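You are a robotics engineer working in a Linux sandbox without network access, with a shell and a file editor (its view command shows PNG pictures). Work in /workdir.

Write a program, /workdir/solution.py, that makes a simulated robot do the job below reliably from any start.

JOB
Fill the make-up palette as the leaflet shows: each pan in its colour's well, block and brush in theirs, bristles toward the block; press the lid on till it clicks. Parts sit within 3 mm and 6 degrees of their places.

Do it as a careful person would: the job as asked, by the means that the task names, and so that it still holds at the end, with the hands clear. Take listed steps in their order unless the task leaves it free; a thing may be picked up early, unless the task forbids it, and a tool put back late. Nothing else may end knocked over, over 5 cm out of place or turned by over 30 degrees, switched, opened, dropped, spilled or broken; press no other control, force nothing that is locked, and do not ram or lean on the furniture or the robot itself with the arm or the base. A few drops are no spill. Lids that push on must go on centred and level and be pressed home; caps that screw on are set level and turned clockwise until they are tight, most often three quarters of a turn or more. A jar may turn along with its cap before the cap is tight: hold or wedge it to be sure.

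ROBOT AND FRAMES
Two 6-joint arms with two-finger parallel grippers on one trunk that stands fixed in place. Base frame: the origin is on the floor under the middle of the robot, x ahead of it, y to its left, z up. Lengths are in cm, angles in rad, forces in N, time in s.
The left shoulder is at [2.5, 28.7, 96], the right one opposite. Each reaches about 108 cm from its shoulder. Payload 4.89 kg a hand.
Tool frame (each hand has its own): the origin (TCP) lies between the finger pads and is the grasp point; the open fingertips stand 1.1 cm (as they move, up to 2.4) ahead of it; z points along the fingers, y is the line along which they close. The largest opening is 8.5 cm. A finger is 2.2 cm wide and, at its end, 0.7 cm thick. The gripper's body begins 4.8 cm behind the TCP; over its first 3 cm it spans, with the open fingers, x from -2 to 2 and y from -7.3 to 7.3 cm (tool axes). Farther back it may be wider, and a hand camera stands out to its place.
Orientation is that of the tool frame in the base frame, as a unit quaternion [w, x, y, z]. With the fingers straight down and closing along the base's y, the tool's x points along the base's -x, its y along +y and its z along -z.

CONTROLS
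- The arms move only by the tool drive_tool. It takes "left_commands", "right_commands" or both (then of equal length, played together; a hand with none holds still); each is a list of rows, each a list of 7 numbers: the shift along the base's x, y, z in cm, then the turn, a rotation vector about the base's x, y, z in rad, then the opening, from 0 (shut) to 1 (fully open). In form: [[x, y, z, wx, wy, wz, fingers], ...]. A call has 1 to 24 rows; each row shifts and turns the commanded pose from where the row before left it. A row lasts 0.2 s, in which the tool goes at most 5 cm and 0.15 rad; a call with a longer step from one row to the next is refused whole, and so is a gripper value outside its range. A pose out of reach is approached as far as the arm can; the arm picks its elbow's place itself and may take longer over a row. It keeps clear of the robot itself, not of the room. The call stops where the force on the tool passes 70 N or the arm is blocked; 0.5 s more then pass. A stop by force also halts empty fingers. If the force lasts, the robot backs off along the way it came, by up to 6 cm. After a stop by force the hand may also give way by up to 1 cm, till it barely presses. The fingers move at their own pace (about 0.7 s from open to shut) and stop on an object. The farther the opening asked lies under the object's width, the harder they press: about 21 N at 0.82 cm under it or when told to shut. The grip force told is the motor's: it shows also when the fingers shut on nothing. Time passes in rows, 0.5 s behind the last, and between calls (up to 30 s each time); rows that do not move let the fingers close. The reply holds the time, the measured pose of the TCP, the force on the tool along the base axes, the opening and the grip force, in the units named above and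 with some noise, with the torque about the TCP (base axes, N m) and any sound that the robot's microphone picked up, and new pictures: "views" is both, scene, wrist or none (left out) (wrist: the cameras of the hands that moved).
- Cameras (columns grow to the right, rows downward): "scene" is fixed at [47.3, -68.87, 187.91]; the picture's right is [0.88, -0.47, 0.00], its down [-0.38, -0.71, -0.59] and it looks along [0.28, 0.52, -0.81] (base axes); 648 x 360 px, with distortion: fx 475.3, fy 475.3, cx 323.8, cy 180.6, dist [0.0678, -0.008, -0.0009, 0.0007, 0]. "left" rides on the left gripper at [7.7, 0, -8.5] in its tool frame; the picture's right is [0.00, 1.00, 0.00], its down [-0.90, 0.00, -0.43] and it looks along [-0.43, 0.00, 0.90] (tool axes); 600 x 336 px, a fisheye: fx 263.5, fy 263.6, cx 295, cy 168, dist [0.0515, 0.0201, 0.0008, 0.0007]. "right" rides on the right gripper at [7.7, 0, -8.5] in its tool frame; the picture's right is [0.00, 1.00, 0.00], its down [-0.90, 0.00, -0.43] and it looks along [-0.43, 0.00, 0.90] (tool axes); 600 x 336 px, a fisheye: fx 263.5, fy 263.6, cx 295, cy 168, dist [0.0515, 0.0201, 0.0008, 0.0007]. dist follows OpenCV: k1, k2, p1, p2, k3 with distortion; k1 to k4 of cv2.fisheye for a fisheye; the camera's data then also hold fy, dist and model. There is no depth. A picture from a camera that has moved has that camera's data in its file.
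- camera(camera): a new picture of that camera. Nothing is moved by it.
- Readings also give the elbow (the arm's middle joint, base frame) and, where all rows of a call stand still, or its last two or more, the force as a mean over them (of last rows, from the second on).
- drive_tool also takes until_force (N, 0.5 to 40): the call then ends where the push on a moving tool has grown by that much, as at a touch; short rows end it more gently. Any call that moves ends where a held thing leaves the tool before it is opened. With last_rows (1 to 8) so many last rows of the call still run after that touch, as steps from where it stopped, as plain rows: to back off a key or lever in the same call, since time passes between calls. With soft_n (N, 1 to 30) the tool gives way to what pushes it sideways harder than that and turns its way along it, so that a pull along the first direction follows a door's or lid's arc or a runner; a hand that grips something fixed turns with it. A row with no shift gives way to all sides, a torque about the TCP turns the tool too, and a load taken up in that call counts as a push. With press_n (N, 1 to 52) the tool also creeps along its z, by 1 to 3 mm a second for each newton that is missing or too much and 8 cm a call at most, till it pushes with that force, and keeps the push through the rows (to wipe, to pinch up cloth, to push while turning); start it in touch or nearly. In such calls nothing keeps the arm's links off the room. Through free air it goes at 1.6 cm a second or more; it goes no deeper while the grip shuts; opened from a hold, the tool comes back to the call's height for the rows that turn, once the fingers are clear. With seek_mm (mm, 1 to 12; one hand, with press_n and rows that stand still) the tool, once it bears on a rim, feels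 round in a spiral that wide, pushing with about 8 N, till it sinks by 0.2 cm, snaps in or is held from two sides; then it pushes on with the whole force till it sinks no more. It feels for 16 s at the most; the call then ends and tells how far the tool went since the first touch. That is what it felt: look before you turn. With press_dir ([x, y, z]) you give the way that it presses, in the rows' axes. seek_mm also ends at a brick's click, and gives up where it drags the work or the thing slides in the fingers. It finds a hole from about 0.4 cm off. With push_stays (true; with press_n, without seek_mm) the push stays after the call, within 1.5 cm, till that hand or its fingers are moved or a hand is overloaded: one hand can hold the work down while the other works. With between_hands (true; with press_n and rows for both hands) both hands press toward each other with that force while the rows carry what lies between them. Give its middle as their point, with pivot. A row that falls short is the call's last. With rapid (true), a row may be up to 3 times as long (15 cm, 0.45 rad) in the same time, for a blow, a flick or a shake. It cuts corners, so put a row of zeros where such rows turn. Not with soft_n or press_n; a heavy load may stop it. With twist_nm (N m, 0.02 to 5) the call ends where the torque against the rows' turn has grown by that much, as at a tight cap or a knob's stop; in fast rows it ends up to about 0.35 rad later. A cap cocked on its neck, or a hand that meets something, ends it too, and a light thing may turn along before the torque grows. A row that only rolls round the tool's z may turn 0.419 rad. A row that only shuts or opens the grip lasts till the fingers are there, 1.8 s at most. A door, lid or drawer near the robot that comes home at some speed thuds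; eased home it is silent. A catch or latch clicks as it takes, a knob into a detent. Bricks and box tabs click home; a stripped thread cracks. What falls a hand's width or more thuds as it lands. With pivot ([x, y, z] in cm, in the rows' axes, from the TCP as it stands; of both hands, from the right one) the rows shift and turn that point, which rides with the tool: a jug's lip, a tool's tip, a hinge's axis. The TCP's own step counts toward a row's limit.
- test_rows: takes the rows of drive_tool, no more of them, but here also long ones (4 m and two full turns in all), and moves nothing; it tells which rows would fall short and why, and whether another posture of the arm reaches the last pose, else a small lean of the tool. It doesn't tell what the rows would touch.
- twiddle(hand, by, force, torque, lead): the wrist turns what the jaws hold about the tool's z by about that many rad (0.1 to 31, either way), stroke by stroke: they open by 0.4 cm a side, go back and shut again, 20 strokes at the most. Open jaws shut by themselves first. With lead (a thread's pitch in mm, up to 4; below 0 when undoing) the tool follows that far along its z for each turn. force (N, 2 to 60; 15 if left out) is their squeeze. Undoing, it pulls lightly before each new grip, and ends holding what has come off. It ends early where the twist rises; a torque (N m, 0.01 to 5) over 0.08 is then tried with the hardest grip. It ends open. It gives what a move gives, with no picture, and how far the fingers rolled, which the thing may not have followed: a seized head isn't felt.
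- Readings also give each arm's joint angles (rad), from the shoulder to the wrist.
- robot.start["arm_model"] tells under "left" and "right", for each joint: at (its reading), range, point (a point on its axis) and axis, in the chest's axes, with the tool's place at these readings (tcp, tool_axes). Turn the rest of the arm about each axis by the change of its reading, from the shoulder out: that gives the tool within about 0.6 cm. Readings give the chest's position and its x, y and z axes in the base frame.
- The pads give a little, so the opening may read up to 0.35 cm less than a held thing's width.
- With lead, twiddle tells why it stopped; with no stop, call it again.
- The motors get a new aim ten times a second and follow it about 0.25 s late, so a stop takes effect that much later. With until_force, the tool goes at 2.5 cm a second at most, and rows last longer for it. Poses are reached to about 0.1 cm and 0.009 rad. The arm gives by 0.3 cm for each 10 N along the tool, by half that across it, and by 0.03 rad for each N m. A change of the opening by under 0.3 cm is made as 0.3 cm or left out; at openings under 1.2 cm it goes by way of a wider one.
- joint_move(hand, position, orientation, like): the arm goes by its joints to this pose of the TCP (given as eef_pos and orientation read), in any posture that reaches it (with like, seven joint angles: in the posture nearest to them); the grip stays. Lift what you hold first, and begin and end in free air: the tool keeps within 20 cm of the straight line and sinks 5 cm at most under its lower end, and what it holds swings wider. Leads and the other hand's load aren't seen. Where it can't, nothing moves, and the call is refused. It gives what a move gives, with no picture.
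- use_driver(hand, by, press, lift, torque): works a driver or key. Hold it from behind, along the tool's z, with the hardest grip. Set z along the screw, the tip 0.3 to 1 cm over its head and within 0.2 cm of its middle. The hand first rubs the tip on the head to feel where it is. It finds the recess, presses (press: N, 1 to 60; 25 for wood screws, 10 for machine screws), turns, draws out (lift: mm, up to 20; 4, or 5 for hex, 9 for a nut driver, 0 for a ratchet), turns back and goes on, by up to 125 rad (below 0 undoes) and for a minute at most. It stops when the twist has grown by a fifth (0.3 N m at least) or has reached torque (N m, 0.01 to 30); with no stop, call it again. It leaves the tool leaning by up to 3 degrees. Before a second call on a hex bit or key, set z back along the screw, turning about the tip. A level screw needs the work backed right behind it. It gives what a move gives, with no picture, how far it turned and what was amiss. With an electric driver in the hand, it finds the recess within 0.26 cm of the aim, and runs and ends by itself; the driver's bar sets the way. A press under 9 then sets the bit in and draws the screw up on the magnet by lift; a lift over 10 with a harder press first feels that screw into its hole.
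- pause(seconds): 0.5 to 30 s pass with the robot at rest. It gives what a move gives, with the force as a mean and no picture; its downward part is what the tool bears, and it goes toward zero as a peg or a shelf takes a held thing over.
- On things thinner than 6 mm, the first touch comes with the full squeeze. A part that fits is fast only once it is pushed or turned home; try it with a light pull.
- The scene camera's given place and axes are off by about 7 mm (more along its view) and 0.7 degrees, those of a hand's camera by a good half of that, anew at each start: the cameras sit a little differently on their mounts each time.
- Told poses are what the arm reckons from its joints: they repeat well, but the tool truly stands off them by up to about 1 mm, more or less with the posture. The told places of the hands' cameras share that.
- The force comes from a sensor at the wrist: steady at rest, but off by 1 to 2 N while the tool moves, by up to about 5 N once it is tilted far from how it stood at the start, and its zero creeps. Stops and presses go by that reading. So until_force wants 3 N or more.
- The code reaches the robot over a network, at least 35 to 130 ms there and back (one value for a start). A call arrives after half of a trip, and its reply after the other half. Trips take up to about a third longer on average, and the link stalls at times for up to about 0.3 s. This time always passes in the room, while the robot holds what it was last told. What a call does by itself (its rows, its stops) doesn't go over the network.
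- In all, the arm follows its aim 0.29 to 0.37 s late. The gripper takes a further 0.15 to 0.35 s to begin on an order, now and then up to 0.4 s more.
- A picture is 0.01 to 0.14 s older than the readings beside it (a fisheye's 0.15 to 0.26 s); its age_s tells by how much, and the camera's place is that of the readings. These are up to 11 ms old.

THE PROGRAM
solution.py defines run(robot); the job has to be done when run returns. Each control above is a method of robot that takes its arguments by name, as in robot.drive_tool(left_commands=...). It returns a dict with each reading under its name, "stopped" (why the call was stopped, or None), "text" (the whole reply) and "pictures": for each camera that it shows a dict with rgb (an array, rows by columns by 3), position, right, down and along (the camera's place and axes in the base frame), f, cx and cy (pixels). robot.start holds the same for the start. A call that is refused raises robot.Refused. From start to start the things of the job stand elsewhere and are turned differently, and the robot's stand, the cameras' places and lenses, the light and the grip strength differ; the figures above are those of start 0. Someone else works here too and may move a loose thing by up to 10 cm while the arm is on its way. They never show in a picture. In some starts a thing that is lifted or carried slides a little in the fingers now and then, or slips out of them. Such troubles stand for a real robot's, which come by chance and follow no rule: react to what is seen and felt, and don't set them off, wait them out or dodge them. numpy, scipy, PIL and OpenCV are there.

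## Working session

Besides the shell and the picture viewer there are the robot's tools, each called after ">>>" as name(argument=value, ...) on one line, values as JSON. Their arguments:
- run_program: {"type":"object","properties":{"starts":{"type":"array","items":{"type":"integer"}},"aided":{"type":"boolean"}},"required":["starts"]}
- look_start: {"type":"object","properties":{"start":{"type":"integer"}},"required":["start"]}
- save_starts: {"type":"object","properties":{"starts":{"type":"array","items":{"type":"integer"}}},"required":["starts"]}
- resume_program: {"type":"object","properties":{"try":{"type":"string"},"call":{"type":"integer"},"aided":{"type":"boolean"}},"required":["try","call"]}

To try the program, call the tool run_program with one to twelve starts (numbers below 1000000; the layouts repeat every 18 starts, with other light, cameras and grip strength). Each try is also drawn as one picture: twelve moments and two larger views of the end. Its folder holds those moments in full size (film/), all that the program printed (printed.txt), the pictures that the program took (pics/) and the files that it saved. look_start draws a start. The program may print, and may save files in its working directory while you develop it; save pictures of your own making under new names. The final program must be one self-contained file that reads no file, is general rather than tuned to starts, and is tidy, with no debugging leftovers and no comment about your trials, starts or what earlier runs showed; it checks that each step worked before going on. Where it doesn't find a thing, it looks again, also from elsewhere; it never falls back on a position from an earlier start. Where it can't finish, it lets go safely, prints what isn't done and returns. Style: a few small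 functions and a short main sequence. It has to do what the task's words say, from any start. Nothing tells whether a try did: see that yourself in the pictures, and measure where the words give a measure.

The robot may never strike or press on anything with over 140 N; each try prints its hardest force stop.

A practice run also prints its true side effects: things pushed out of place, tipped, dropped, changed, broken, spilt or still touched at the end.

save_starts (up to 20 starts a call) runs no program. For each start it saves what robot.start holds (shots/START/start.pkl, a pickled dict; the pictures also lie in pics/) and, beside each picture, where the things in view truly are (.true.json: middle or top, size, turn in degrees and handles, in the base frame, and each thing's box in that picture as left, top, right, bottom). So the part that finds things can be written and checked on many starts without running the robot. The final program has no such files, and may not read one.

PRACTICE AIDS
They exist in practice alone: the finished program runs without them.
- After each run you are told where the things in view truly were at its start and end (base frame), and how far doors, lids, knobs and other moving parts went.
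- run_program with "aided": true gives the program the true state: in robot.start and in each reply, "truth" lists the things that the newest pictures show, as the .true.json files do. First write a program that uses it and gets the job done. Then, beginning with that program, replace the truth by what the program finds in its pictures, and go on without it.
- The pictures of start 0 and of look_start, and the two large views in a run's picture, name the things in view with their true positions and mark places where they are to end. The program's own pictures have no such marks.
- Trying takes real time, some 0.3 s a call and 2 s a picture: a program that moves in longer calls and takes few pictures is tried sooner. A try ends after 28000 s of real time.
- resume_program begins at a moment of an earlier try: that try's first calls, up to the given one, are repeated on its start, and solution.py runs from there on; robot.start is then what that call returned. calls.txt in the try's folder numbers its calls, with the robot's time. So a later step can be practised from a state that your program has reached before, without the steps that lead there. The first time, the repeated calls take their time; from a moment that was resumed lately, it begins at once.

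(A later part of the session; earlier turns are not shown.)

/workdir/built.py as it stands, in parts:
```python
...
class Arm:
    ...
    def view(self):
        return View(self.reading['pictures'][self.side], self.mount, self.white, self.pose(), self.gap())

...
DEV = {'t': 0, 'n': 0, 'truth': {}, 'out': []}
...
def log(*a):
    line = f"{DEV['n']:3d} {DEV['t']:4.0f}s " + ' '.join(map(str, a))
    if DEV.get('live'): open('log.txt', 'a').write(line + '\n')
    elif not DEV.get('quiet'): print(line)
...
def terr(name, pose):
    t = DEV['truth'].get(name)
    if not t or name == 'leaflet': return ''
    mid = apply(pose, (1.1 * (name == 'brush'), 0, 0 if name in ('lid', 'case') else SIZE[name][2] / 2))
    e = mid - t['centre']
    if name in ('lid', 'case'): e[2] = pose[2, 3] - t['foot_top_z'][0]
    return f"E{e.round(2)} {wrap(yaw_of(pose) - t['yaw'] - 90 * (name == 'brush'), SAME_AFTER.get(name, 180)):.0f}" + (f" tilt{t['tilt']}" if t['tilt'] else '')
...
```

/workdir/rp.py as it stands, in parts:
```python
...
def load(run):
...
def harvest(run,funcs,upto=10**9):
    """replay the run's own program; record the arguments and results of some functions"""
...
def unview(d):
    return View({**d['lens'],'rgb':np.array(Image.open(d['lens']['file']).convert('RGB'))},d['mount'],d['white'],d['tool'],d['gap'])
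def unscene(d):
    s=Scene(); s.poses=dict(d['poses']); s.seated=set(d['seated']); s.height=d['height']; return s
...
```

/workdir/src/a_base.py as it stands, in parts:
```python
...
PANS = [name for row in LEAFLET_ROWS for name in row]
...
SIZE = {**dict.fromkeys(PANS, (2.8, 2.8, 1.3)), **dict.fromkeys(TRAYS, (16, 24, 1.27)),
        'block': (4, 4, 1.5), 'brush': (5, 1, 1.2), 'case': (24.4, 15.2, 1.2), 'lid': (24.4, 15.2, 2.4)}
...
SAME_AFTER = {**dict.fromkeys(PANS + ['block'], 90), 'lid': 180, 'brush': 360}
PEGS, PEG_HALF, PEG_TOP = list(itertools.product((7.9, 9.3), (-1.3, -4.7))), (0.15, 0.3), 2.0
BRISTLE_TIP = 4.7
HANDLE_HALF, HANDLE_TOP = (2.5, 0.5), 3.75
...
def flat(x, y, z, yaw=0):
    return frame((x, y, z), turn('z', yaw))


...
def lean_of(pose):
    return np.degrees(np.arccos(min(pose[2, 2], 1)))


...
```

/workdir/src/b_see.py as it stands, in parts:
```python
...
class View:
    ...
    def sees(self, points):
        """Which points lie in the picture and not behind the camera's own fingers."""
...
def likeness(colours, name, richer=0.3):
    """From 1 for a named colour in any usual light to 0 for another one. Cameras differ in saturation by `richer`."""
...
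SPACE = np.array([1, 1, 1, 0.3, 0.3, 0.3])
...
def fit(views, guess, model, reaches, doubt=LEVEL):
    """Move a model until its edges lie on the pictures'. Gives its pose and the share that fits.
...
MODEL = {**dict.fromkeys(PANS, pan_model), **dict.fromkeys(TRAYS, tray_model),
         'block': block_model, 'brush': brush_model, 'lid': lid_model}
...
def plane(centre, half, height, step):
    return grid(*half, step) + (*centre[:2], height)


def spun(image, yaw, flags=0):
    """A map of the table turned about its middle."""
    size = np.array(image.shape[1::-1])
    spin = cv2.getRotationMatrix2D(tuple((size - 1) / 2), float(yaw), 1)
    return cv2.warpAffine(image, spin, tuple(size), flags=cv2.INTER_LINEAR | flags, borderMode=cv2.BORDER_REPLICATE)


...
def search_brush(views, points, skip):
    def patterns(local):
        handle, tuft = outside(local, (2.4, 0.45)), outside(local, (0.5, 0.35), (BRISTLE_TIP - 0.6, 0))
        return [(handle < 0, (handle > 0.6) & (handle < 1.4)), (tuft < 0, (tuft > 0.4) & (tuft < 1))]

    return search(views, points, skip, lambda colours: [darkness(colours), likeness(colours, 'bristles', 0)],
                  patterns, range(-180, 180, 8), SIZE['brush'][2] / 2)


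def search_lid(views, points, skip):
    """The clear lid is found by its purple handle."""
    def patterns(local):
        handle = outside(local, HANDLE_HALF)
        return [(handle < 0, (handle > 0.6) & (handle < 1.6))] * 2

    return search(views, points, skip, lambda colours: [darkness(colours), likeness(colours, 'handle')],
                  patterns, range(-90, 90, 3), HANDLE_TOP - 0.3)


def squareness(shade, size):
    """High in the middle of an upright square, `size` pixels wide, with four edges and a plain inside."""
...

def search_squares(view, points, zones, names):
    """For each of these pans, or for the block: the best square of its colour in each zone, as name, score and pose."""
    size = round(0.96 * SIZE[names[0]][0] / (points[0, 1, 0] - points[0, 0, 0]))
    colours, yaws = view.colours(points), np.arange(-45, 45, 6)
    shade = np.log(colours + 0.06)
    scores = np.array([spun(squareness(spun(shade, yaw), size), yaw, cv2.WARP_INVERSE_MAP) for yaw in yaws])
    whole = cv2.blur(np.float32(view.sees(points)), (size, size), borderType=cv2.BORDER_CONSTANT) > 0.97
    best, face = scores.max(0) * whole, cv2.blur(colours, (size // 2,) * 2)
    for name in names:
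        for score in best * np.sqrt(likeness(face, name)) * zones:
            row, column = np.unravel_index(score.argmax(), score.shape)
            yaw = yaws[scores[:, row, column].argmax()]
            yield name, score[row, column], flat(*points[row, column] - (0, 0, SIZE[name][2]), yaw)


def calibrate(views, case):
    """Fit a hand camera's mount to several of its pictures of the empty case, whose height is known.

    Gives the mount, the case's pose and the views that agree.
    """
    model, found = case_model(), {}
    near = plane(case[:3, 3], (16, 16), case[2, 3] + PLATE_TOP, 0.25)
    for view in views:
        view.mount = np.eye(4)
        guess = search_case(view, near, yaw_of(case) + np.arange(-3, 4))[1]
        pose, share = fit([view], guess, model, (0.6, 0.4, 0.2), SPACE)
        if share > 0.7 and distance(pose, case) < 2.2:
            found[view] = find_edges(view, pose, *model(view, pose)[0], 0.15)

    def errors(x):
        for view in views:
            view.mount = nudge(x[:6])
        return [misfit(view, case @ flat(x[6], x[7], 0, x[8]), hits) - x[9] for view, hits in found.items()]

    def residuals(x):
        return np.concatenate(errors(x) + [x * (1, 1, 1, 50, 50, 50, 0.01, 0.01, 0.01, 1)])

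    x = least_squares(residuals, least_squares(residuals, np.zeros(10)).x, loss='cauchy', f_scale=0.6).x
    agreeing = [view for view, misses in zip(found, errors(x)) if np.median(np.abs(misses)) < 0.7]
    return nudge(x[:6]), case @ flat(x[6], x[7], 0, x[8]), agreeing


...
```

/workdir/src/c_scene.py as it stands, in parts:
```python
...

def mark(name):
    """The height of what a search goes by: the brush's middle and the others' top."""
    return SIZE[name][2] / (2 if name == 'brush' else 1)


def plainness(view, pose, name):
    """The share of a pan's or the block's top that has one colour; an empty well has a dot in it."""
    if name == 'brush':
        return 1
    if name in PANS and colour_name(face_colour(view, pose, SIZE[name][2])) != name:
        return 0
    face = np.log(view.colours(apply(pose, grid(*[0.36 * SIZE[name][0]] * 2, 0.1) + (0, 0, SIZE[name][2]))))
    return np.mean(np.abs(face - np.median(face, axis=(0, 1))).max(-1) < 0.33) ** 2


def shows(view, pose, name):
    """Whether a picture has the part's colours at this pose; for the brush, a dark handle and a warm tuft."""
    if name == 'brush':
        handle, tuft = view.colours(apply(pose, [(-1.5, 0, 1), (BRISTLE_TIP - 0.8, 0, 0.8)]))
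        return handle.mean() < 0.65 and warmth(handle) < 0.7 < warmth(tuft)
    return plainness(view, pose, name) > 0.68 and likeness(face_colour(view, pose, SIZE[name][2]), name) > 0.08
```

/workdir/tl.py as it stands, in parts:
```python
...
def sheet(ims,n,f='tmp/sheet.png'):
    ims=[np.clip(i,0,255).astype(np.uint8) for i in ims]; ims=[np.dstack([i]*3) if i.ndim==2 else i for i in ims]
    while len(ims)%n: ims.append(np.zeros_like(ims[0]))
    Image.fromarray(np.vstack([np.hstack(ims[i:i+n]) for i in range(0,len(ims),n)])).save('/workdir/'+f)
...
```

```bash
cd /workdir; grep -h ' height' runs/01[34]*/log.txt | cut -c1-120; for f in runs/014_start{18,21,23,24,25}/log.txt runs/013_start7/log.txt; do echo $f; awk '/MOVE/{p=($4=="brush" && $0!~/relay/)} p&&/part brush|follow brush|held|sits brush| in |gap [0-9]/' $f | head -8 | cut -c1-170; done; grep -h 'down.*True' runs/014*/log.txt | cut -c1-140
```

```text
  5   15s height 74.05743398240062 [ 0. 35.  0.] [-2.0, 1.2, 1.3]
  5   14s height 74.05768386331546 [-0. 30.  0.] [0.6, 0.7, 0.2]
  6   15s height 74.18852824343767 73.9931635325985 [-0. 35.  0.] [1.0, -1.7, 1.0]
  6   12s height 74.1793060887356 72.88602601104841 [-0.  5.  0.] [0.5, -0.1, 0.9]
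 12   21s height 74.1693060887356 72.83076553900978 [-0.  5.  0.] [0.4, 0.0, 0.5]
 18   31s height 74.1693060887356 72.86459416538348 [0. 5. 0.] [0.7, 0.1, 0.3]
 24   40s height 74.17146769428336 72.8399258439662 [0. 5. 0.] [0.6, -0.2, 0.6]
 30   49s height 74.1582456017495 72.824709245776 [0. 5. 0.] [0.6, -0.6, 0.7]
  6   14s height 74.00120442028725 73.86512053350909 [ 0. 10.  0.] [0.7, 0.1, 1.0]
  6   14s height 74.04722993927444 74.06783139258934 [-0. 30.  0.] [0.7, 0.7, -1.1]
  6   17s height 74.01374762310799 74.07264792655324 [-0. 40.  0.] [-0.4, -0.7, 0.9]
 20   51s height 74.01436612829173 74.02590108525274 [-0. 30.  0.] [-0.2, -0.2, 1.2]
  6   14s height 74.05616356870628 73.66429266918047 [-0. 10.  0.] [0.0, 0.2, 1.4]
  6   14s height 73.95686812478193 73.0860911827848 [ 0. 30.  0.] [0.5, -0.8, 0.7]
runs/014_start18/log.txt
184  530s  part brush 0.38 [ 96.77 -18.29  74.59] yaw 83.8 lean 0 E[0.09 0.1  0.19] -0
187  536s  gap 1.01 29.9 [-0.7, -0.3, 0.8]
188  540s  held 0.53 [-0.02  0.17 -0.  ] [-0.   0.5 -0. ] E[0.16 0.22 0.19] 0 tilt1 gap 1.01
190  545s  in [ 0.05 -0.01  0.06] [-0.2  0.3  0.2] True [0.6, -1.0, 2.1]
192  549s  sits brush 0.98 0.02 0.3 [1] [ 0.01 -0.02  0.  ] [0.  0.  0.3] E[0.12 0.19 0.19] -0
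runs/014_start21/log.txt
196  529s  part brush 0.30 -
196  529s  follow brush 1.00 [ 0.48 -0.08  0.  ] [ 0.   0.  -0.1] E[0.01 0.13 0.05] 0
199  534s  gap 1.01 31.6 [0.5, 0.0, 1.5]
201  541s  held 0.77 [ 0.03  0.12 -0.  ] [-0.   0.9  0. ] E[-0.02  0.14  0.03] -0 tilt1 gap 1.01
203  544s  in [0.   0.05 0.87] [0.  0.  0.2] True [0.9, -0.4, 1.5]
205  552s  in [0.02 0.01 0.1 ] [ 0.   0.1 -0.4] True [0.7, -0.8, 1.5]
207  555s  sits brush 1.00 0.07 0.5 [1] [0.07 0.   0.  ] [ 0.   0.  -0.5] E[-0.09  0.1   0.05] 0
runs/014_start23/log.txt
209  626s  part brush 0.52 [82.5  -7.39 74.41] yaw -7.8 lean 0 E[ 0.09 -0.14  0.01] 0
212  632s  gap 1.01 39.7 [-1.3, -0.5, 1.0]
213  634s  held 0.61 [ 0.01 -0.09 -0.  ] [0.  0.9 0. ] E[ 0.08 -0.1  -0.04] -1 gap 1.01
215  639s  in [ 0.01 -0.05  0.08] [ 0.1 -0.1 -0.3] True [-0.4, -0.4, 2.4]
217  643s  sits brush 1.00 0.08 0.2 [1] [ 0.07 -0.03  0.  ] [ 0.   0.  -0.2] E[-0.   -0.05  0.01] 1
runs/014_start24/log.txt
178  505s  part brush 0.00 -
178  505s  follow brush 1.00 [0.75 0.11 0.  ] [0.  0.  2.4] E[ 0.12 -0.01  0.06] -0
181  510s  gap 0.99 38.9 [-0.1, -0.1, -0.3]
183  517s  held 0.91 [ 0.08 -0.03  0.  ] [0.  0.1 0. ] E[0.08 0.01 0.1 ] -0 gap 0.99
185  521s  in [-0.04  0.    0.84] [-0.2 -0.3 -0.2] True [0.0, 0.0, 0.4]
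187  528s  in [ 0.06 -0.01  0.06] [ 0.  -0.  -0.1] True [0.3, -0.7, 0.7]
189  531s  sits brush 0.95 0.07 0.3 [1] [-0.02  0.07  0.  ] [ 0.   0.  -0.3] E[ 0.1  -0.11  0.06] 1
runs/014_start25/log.txt
277  857s  part brush 0.53 [90.5  -8.95 74.36] yaw 85.7 lean 0 E[-0.02  0.05 -0.04] -0
280  862s  gap 1.0 33.4 [0.5, 1.3, 0.3]
281  866s  held 0.53 [-0.14  0.1  -0.  ] [-0.   0.5 -0. ] E[-0.01 -0.05  0.02] 0 gap 1.0
283  869s  in [-0.06  0.05  0.99] [ 0.2  0.  -0. ] True [1.1, 0.0, 1.2]
285  877s  in [ 0.05 -0.04  0.21] [-0.2  0.  -0. ] True [0.8, 0.5, 1.2]
287  880s  sits brush 0.89 0.11 0.1 [1] [0.11 0.02 0.  ] [ 0.   0.  -0.1] E[-0.08 -0.01 -0.04] -0
runs/013_start7/log.txt
180  507s  down [-0.05 -0.01  0.  ] [0.  0.1 0.1] True [-0.2, 0.7, -0.1]
```

```bash
cd /workdir; cat > t30.py <<'E'
from rp import *
run,upto=sys.argv[1],int(sys.argv[2])
H=harvest(run,['take_stock'],upto)
pickle.dump(H,open(f'data/s{run}.pkl','wb')); print(run,[(h['n'],len(h['args'][1])) for h in H])
E
export OMP_NUM_THREADS=1; (python3 t30.py 014_start18 226; python3 t30.py 014_start24 36) & python3 t30.py 014_start20 345; wait
```

```text
Once more: the fingers did not get round the yellow.
Once more: the left hand was stopped: stopped in row 7 (left hand): the held thing left the tool; the commanded pose is now the measured one.
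014_start18 [(19, 5), (124, 8), (221, 8)]
Once more: the left hand was stopped: stopped in row 12 (left hand): the held thing left the tool; the commanded pose is now the measured one.
014_start24 [(19, 5), (35, 8)]
Once more: the left hand was stopped: stopped in row 24 (left hand): the held thing left the tool; the commanded pose is now the measured one.
Once more: the fingers did not get round the brush.
Once more: the fingers did not get round the brush.
Once more: the fingers did not get round the brush.
Once more: the block does not go in.
Once more: the block does not go in.
014_start20 [(19, 5), (176, 8), (200, 16), (216, 8), (241, 16), (285, 8), (345, 16)]
```

```bash
cd /workdir; python3 - <<'E'
from rp import *
H=pickle.load(open('data/s014_start18.pkl','rb')); V=[unview(d) for d in H[2]['args'][1]]
H2=pickle.load(open('data/s014_start20.pkl','rb')); W=[unview(d) for d in H2[5]['args'][1]]
sheet([v.rgb for v in V[:4]]+[v.rgb for v in W[1:3]],2)
print(H[2]['truth']['lid'],H2[5]['truth']['brush'])
E
```

```text
{'name': 'palette lid', 'centre': [87.3, 7.8, 76.9], 'size': [24.4, 15.2, 3.8], 'yaw': -92.0, 'tilt': 8, 'foot_top_z': [74.0, 79.8]} {'name': 'lip brush', 'centre': [89.7, 19.0, 76.2], 'size': [1.0, 7.2, 1.2], 'yaw': 94.0, 'tilt': 47, 'foot_top_z': [75.2, 77.3]}
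```

View /workdir/tmp/sheet.png

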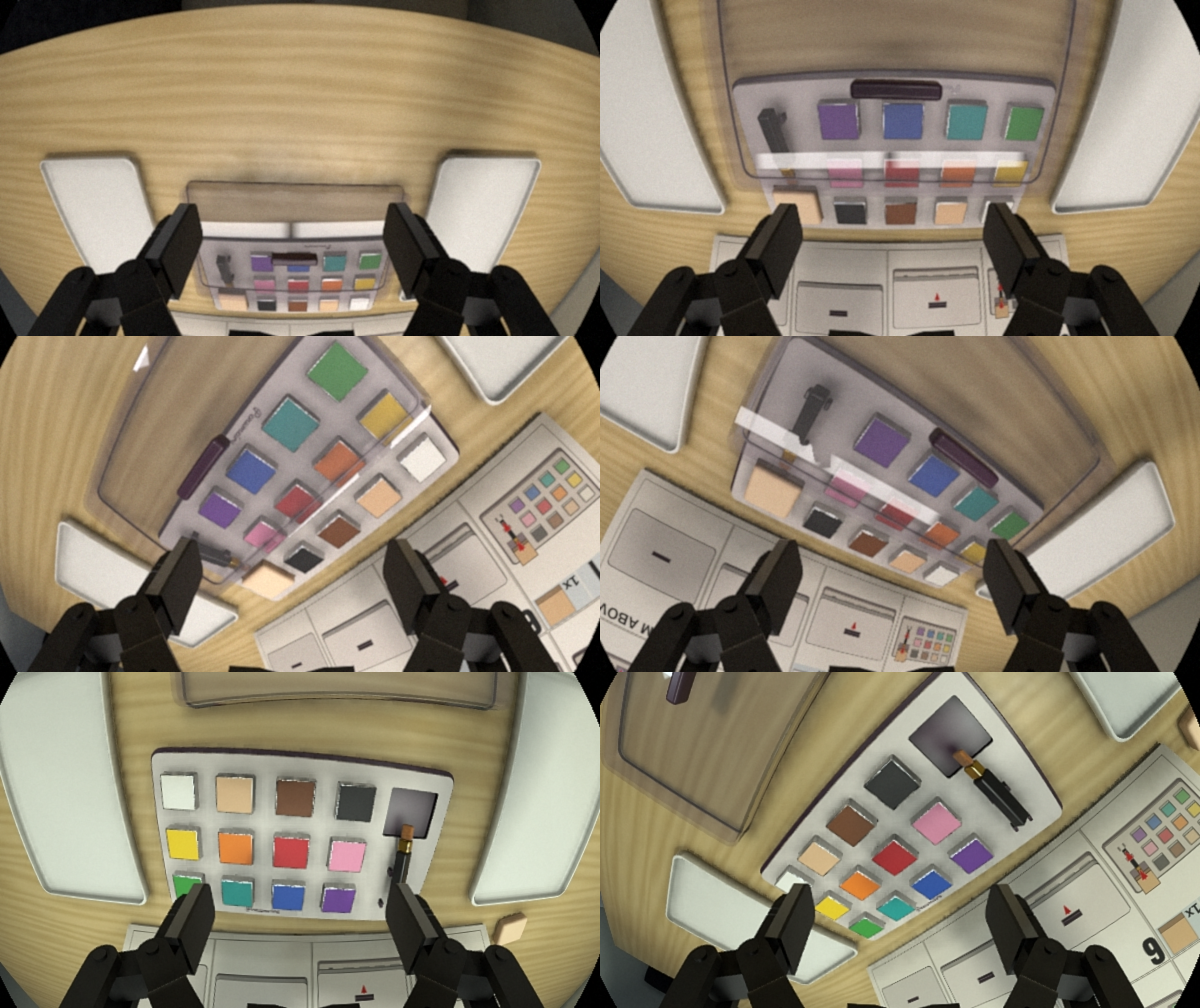

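```bash
cd /workdir; cp -r src src_014; python3 - <<'E'
import re
def sub(f,a,b,n=1):
    s=open('src/'+f).read(); assert s.count(a)>=1,(f,a); open('src/'+f,'w').write(s.replace(a,b) if n==0 else s.replace(a,b,n))
def between(f,a,b,new):
    s=open('src/'+f).read(); i=s.index(a); j=s.index(b,i) if b else len(s); open('src/'+f,'w').write(s[:i]+new+s[j:])
open('ed.py','w').write('''def sub(f,a,b):
    s=open('src/'+f).read(); assert s.count(a)==1,(f,a,s.count(a)); open('src/'+f,'w').write(s.replace(a,b))
def between(f,a,b,new):
    s=open('src/'+f).read(); i=s.index(a); j=s.index(b,i) if b else len(s); open('src/'+f,'w').write(s[:i]+new+s[j:])
''')
sub('a_base.py',"(-1.3, -4.7))), (0.15, 0.3), 2.0","(-1.3, -4.7))), (0.3, 0.3), 2.0")
between('b_see.py','def search_squares','def calibrate','''def search_squares(views, points, skip, names):
    """For each of these pans, or for the block: the best square of its colour, as name, score and pose."""
    size = round(0.96 * SIZE[names[0]][0] / (points[0, 1, 0] - points[0, 0, 0]))
    seen = np.float32([view.sees(points) for view in views])
    weights = (seen + 1e-3)[..., None] / (seen + 1e-3).sum(0)[..., None]
    colours, yaws = sum(view.colours(points) * weight for view, weight in zip(views, weights)), np.arange(-45, 45, 6)
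    shade = np.log(colours + 0.06)
    scores = np.array([spun(squareness(spun(shade, yaw), size), yaw, cv2.WARP_INVERSE_MAP) for yaw in yaws])
    whole = cv2.blur(seen.max(0), (size, size), borderType=cv2.BORDER_CONSTANT) > 0.97
    best, face = scores.max(0) * whole * ~skip, cv2.blur(colours, (size // 2,) * 2)
    for name in names:
        score = best * np.sqrt(likeness(face, name))
        row, column = np.unravel_index(score.argmax(), score.shape)
        yaw = yaws[scores[:, row, column].argmax()]
        yield name, score[row, column], flat(*points[row, column] - (0, 0, SIZE[name][2]), yaw)


def candidates(views, centre, half, names, skip):
    """Likely places of things that lie on a level plane about `centre`, as name, score and pose."""
    for group in ([name for name in names if name in PANS], ['block'], ['brush'], ['lid']):
        if group and group[0] in names:
            finder = {'brush': search_brush, 'lid': search_lid}.get(group[0])
            points = plane(centre, half, centre[2] + mark(group[0]), 0.2 if finder else 0.1)
            if finder:
                score, pose = finder(views, points, skip(points))
                yield group[0], 1.4 * score, pose
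            else:
                yield from search_squares(views, points, skip(points), group)


def mark(name):
    """The height of what a search goes by: the brush's middle, the lid's handle and the others' top."""
    return {'brush': SIZE['brush'][2] / 2, 'lid': HANDLE_TOP - 0.3}.get(name, SIZE[name][2])


''')
sub('b_see.py',"range(-180, 180, 8), SIZE['brush'][2] / 2)","range(-180, 180, 8), mark('brush'))")
sub('b_see.py',"range(-90, 90, 3), HANDLE_TOP - 0.3)","range(-90, 90, 3), mark('lid'))")
between('c_scene.py','def mark(name)','def plainness','')
E
cat > t31.py <<'E'
from rp import *
import time
for run,ks in (('014_start18',[2]),('014_start24',[1]),('014_start20',[1,2,4,5,6])):
    H=pickle.load(open(f'data/s{run}.pkl','rb'))
    for k in ks:
        h=H[k]; DEV['truth']=h['truth']; V=[unview(d) for d in h['args'][1][:4]]; s=unscene(h['args'][0]); case=s.poses['case']
        name={'18':'lid','24':'black','20':'brush'}[run[-2:]]
        print(run,k,h['truth'][name]['centre'],h['truth'][name]['tilt']); t=time.time()
        vs=V if name=='lid' else V[1:]
        for rise in np.arange(.4,2.9,.4):
            for n,sc,p in candidates(vs,case[:3,3]+(-4*(name=='lid'),0,rise),(16,16),[name],lambda P:np.zeros(P.shape[:2],bool)):
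                doubt=SPACE*(1,1,1,name!='brush',1,1)
                q,sh=fit(vs,p,MODEL[n],(1.2,.8,.5,.3,.15) if n=='lid' else (.6,.4,.2,.1),doubt)
                print(f'  {rise:.1f} {sc:.2f}',terr(n,p),'|',f'{sh:.2f}',terr(n,q),f'lean {lean_of(q):.0f}',[int(shows(v,q,n)) for v in vs] if n!='lid' else '')
        print(time.time()-t)
E
python3 t31.py
```

```text
014_start18 2 [87.3, 7.8, 76.9] 8
  0.4 0.38 E[-0.01  0.12  0.59] 2 tilt8 | 0.94 E[0.18 0.02 1.37] 0 tilt8 lean 8 
  0.8 0.40 E[-0.21 -0.08  0.99] 2 tilt8 | 0.94 E[0.18 0.02 1.37] 0 tilt8 lean 8 
  1.2 0.36 E[-0.41  0.12  1.39] 2 tilt8 | 0.94 E[0.18 0.02 1.37] 0 tilt8 lean 8 
  1.6 0.27 E[-0.41 -0.08  1.79] 2 tilt8 | 0.94 E[0.18 0.02 1.37] 0 tilt8 lean 8 
  2.0 0.19 E[-0.61 -0.08  2.19] 2 tilt8 | 0.94 E[0.18 0.02 1.37] 0 tilt8 lean 8 
  2.4 0.13 E[-0.61 -0.28  2.59] 2 tilt8 | 0.94 E[0.18 0.02 1.37] 0 tilt8 lean 8 
  2.8 0.10 E[-0.61 -0.48  2.99] 2 tilt8 | 0.94 E[0.18 0.02 1.37] 0 tilt8 lean 8 
8.491803646087646
014_start24 1 [90.9, 3.3, 75.9] 0
  0.4 0.62 E[ 0.77  0.32 -0.79] -1 | 0.95 E[ 0.07 -0.05  0.08] -0 lean 1 [1, 1, 1]
  0.8 0.77 E[ 0.47  0.02 -0.39] -1 | 0.95 E[ 0.07 -0.05  0.08] -0 lean 1 [1, 1, 1]
  1.2 0.88 E[ 0.17 -0.18  0.01] -1 | 0.95 E[ 0.07 -0.05  0.08] -0 lean 1 [1, 1, 1]
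  1.6 0.84 E[-0.13  0.12  0.41] -1 | 0.95 E[ 0.06 -0.05  0.08] -0 lean 1 [1, 1, 1]
  2.0 0.58 E[-0.53  0.32  0.81] 5 | 0.95 E[ 0.06 -0.05  0.08] -0 lean 1 [1, 1, 1]
  2.4 0.41 E[-0.63  0.62  1.21] -1 | 0.93 E[ 0.06 -0.05  0.08] -0 lean 1 [1, 1, 1]
  2.8 0.39 E[-1.53  1.02  1.61] -1 | 0.41 E[-1.45  1.09  1.67] 6 lean 8 [0, 0, 0]
2.884190797805786
014_start20 1 [88.8, 19.3, 75.8] 0
  0.4 0.30 E[ 0.19  0.07 -0.8 ] -5 | 0.84 E[ 0.02 -0.08 -0.02] 0 lean 0 [1, 1, 1]
  0.8 0.43 E[ 0.18  0.12 -0.4 ] 3 | 0.79 E[ 0.33 -0.1  -0.03] 0 lean 0 [1, 1, 1]
  1.2 0.54 E[-0.02 -0.08  0.  ] 3 | 0.79 E[ 0.33 -0.1  -0.03] 0 lean 0 [1, 1, 1]
  1.6 0.42 E[-0.22 -0.08  0.4 ] 3 | 0.79 E[ 0.33 -0.1  -0.03] 0 lean 0 [1, 1, 1]
  2.0 0.26 E[-0.42 -0.28  0.8 ] 3 | 0.78 E[ 0.33 -0.1  -0.03] -0 lean 0 [1, 1, 1]
  2.4 0.14 E[-0.42 -0.48  1.2 ] 3 | 0.57 E[ 0.25 -0.09  0.14] 0 lean 13 [1, 1, 0]
  2.8 0.08 E[-0.62 -0.68  1.6 ] 3 | 0.30 E[-0.32 -0.6   1.26] 11 lean 0 [1, 0, 0]
5.470078468322754
014_start20 2 [88.8, 19.2, 75.8] 0
  0.4 0.29 E[ 0.17  0.13 -0.8 ] -5 | 0.84 E[ 0.32 -0.03 -0.03] 0 lean 0 [1, 1, 1]
  0.8 0.42 E[-0.04  0.18 -0.4 ] 3 | 0.84 E[ 0.33 -0.03 -0.03] -0 lean 0 [1, 1, 1]
  1.2 0.53 E[-0.04 -0.02  0.  ] 3 | 0.84 E[ 0.33 -0.03 -0.03] -0 lean 0 [1, 1, 1]
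  1.6 0.42 E[-0.24 -0.22  0.4 ] 3 | 0.84 E[ 0.33 -0.03 -0.03] -0 lean 0 [1, 1, 1]
  2.0 0.24 E[-0.44 -0.22  0.8 ] 3 | 0.84 E[ 0.33 -0.03 -0.03] -0 lean 0 [1, 1, 1]
  2.4 0.13 E[-0.64 -0.42  1.2 ] 3 | 0.84 E[ 0.32 -0.03 -0.03] -0 lean 0 [1, 1, 1]
  2.8 0.08 E[-0.64 -0.62  1.6 ] 3 | 0.28 E[-0.16 -0.45  1.  ] 9 lean 5 [1, 0, 0]
5.24127721786499
014_start20 4 [88.8, 19.1, 75.8] 0
  0.4 0.28 E[ 0.19  0.15 -0.8 ] -5 | 0.84 E[ 0.08 -0.   -0.01] 0 lean 0 [1, 1, 1]
  0.8 0.40 E[-0.01 -0.05 -0.4 ] -5 | 0.83 E[ 0.33 -0.01 -0.02] 0 lean 0 [1, 1, 1]
  1.2 0.52 E[-0.02 -0.    0.  ] 3 | 0.83 E[ 0.33 -0.01 -0.02] -0 lean 0 [1, 1, 1]
  1.6 0.40 E[-0.22 -0.    0.4 ] 3 | 0.83 E[ 0.33 -0.01 -0.02] -0 lean 0 [1, 1, 1]
  2.0 0.25 E[-0.42 -0.2   0.8 ] 3 | 0.83 E[ 0.33 -0.01 -0.02] -0 lean 0 [1, 1, 1]
  2.4 0.13 E[-0.62 -0.4   1.2 ] 3 | 0.83 E[ 0.33 -0.01 -0.02] -0 lean 0 [1, 1, 1]
  2.8 0.07 E[-0.62 -0.6   1.6 ] 3 | 0.40 E[-0.33 -0.47  0.98] 9 lean 18 [1, 0, 0]
5.157791376113892
014_start20 5 [89.7, 19.0, 76.2] 47
  0.4 0.19 E[ 0.29  0.23 -1.2 ] -4 tilt47 | 0.71 E[ 0.56  0.26 -0.73] -4 tilt47 lean 5 [1, 0, 1]
  0.8 0.33 E[ 0.09  0.03 -0.8 ] -4 tilt47 | 0.66 E[ 0.41  0.11 -0.52] -4 tilt47 lean 4 [1, 1, 1]
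  1.2 0.42 E[-0.11  0.03 -0.4 ] -4 tilt47 | 0.66 E[ 0.42  0.11 -0.53] -4 tilt47 lean 4 [1, 1, 1]
  1.6 0.41 E[-0.11 -0.17  0.  ] -4 tilt47 | 0.66 E[ 0.4   0.11 -0.52] -4 tilt47 lean 4 [1, 1, 1]
  2.0 0.29 E[-0.31 -0.37  0.4 ] -4 tilt47 | 0.54 E[-0.12 -0.29  0.32] -5 tilt47 lean 5 [1, 1, 1]
  2.4 0.15 E[-0.51 -0.77  0.8 ] -4 tilt47 | 0.38 E[ 0.05 -0.41 -0.12] -5 tilt47 lean 4 [1, 1, 1]
  2.8 0.08 E[-0.71 -0.77  1.2 ] -4 tilt47 | 0.41 E[-0.01 -0.31 -0.24] -7 tilt47 lean 7 [1, 1, 1]
5.278440237045288
014_start20 6 [90.4, 19.1, 76.3] 44
  0.4 0.15 E[ 0.61 -0.04 -1.3 ] 4 tilt44 | 0.28 E[ 0.56 -0.05 -0.91] 4 tilt44 lean 4 [1, 1, 0]
  0.8 0.21 E[ 0.22 -0.08 -0.9 ] -4 tilt44 | 0.52 E[-0.19 -0.01 -0.42] 3 tilt44 lean 3 [1, 1, 1]
  1.2 0.29 E[ 0.21  0.16 -0.5 ] 4 tilt44 | 0.49 E[ 0.32 -0.21 -0.25] 8 tilt44 lean 7 [1, 0, 1]
  1.6 0.37 E[ 0.02 -0.28 -0.1 ] -4 tilt44 | 0.50 E[ 0.34 -0.2  -0.26] 8 tilt44 lean 7 [1, 1, 1]
  2.0 0.31 E[-0.19 -0.04  0.3 ] 4 tilt44 | 0.45 E[ 0.11 -0.19  0.21] 6 tilt44 lean 11 [1, 1, 0]
  2.4 0.18 E[-0.38 -0.48  0.7 ] -4 tilt44 | 0.47 E[-0.16 -0.44  0.23] -0 tilt44 lean 1 [1, 0, 0]
  2.8 0.11 E[-0.58 -0.28  1.1 ] -4 tilt44 | 0.18 E[ 0.33 -0.03  0.42] 1 tilt44 lean 8 [1, 1, 0]
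5.2959582805633545
```

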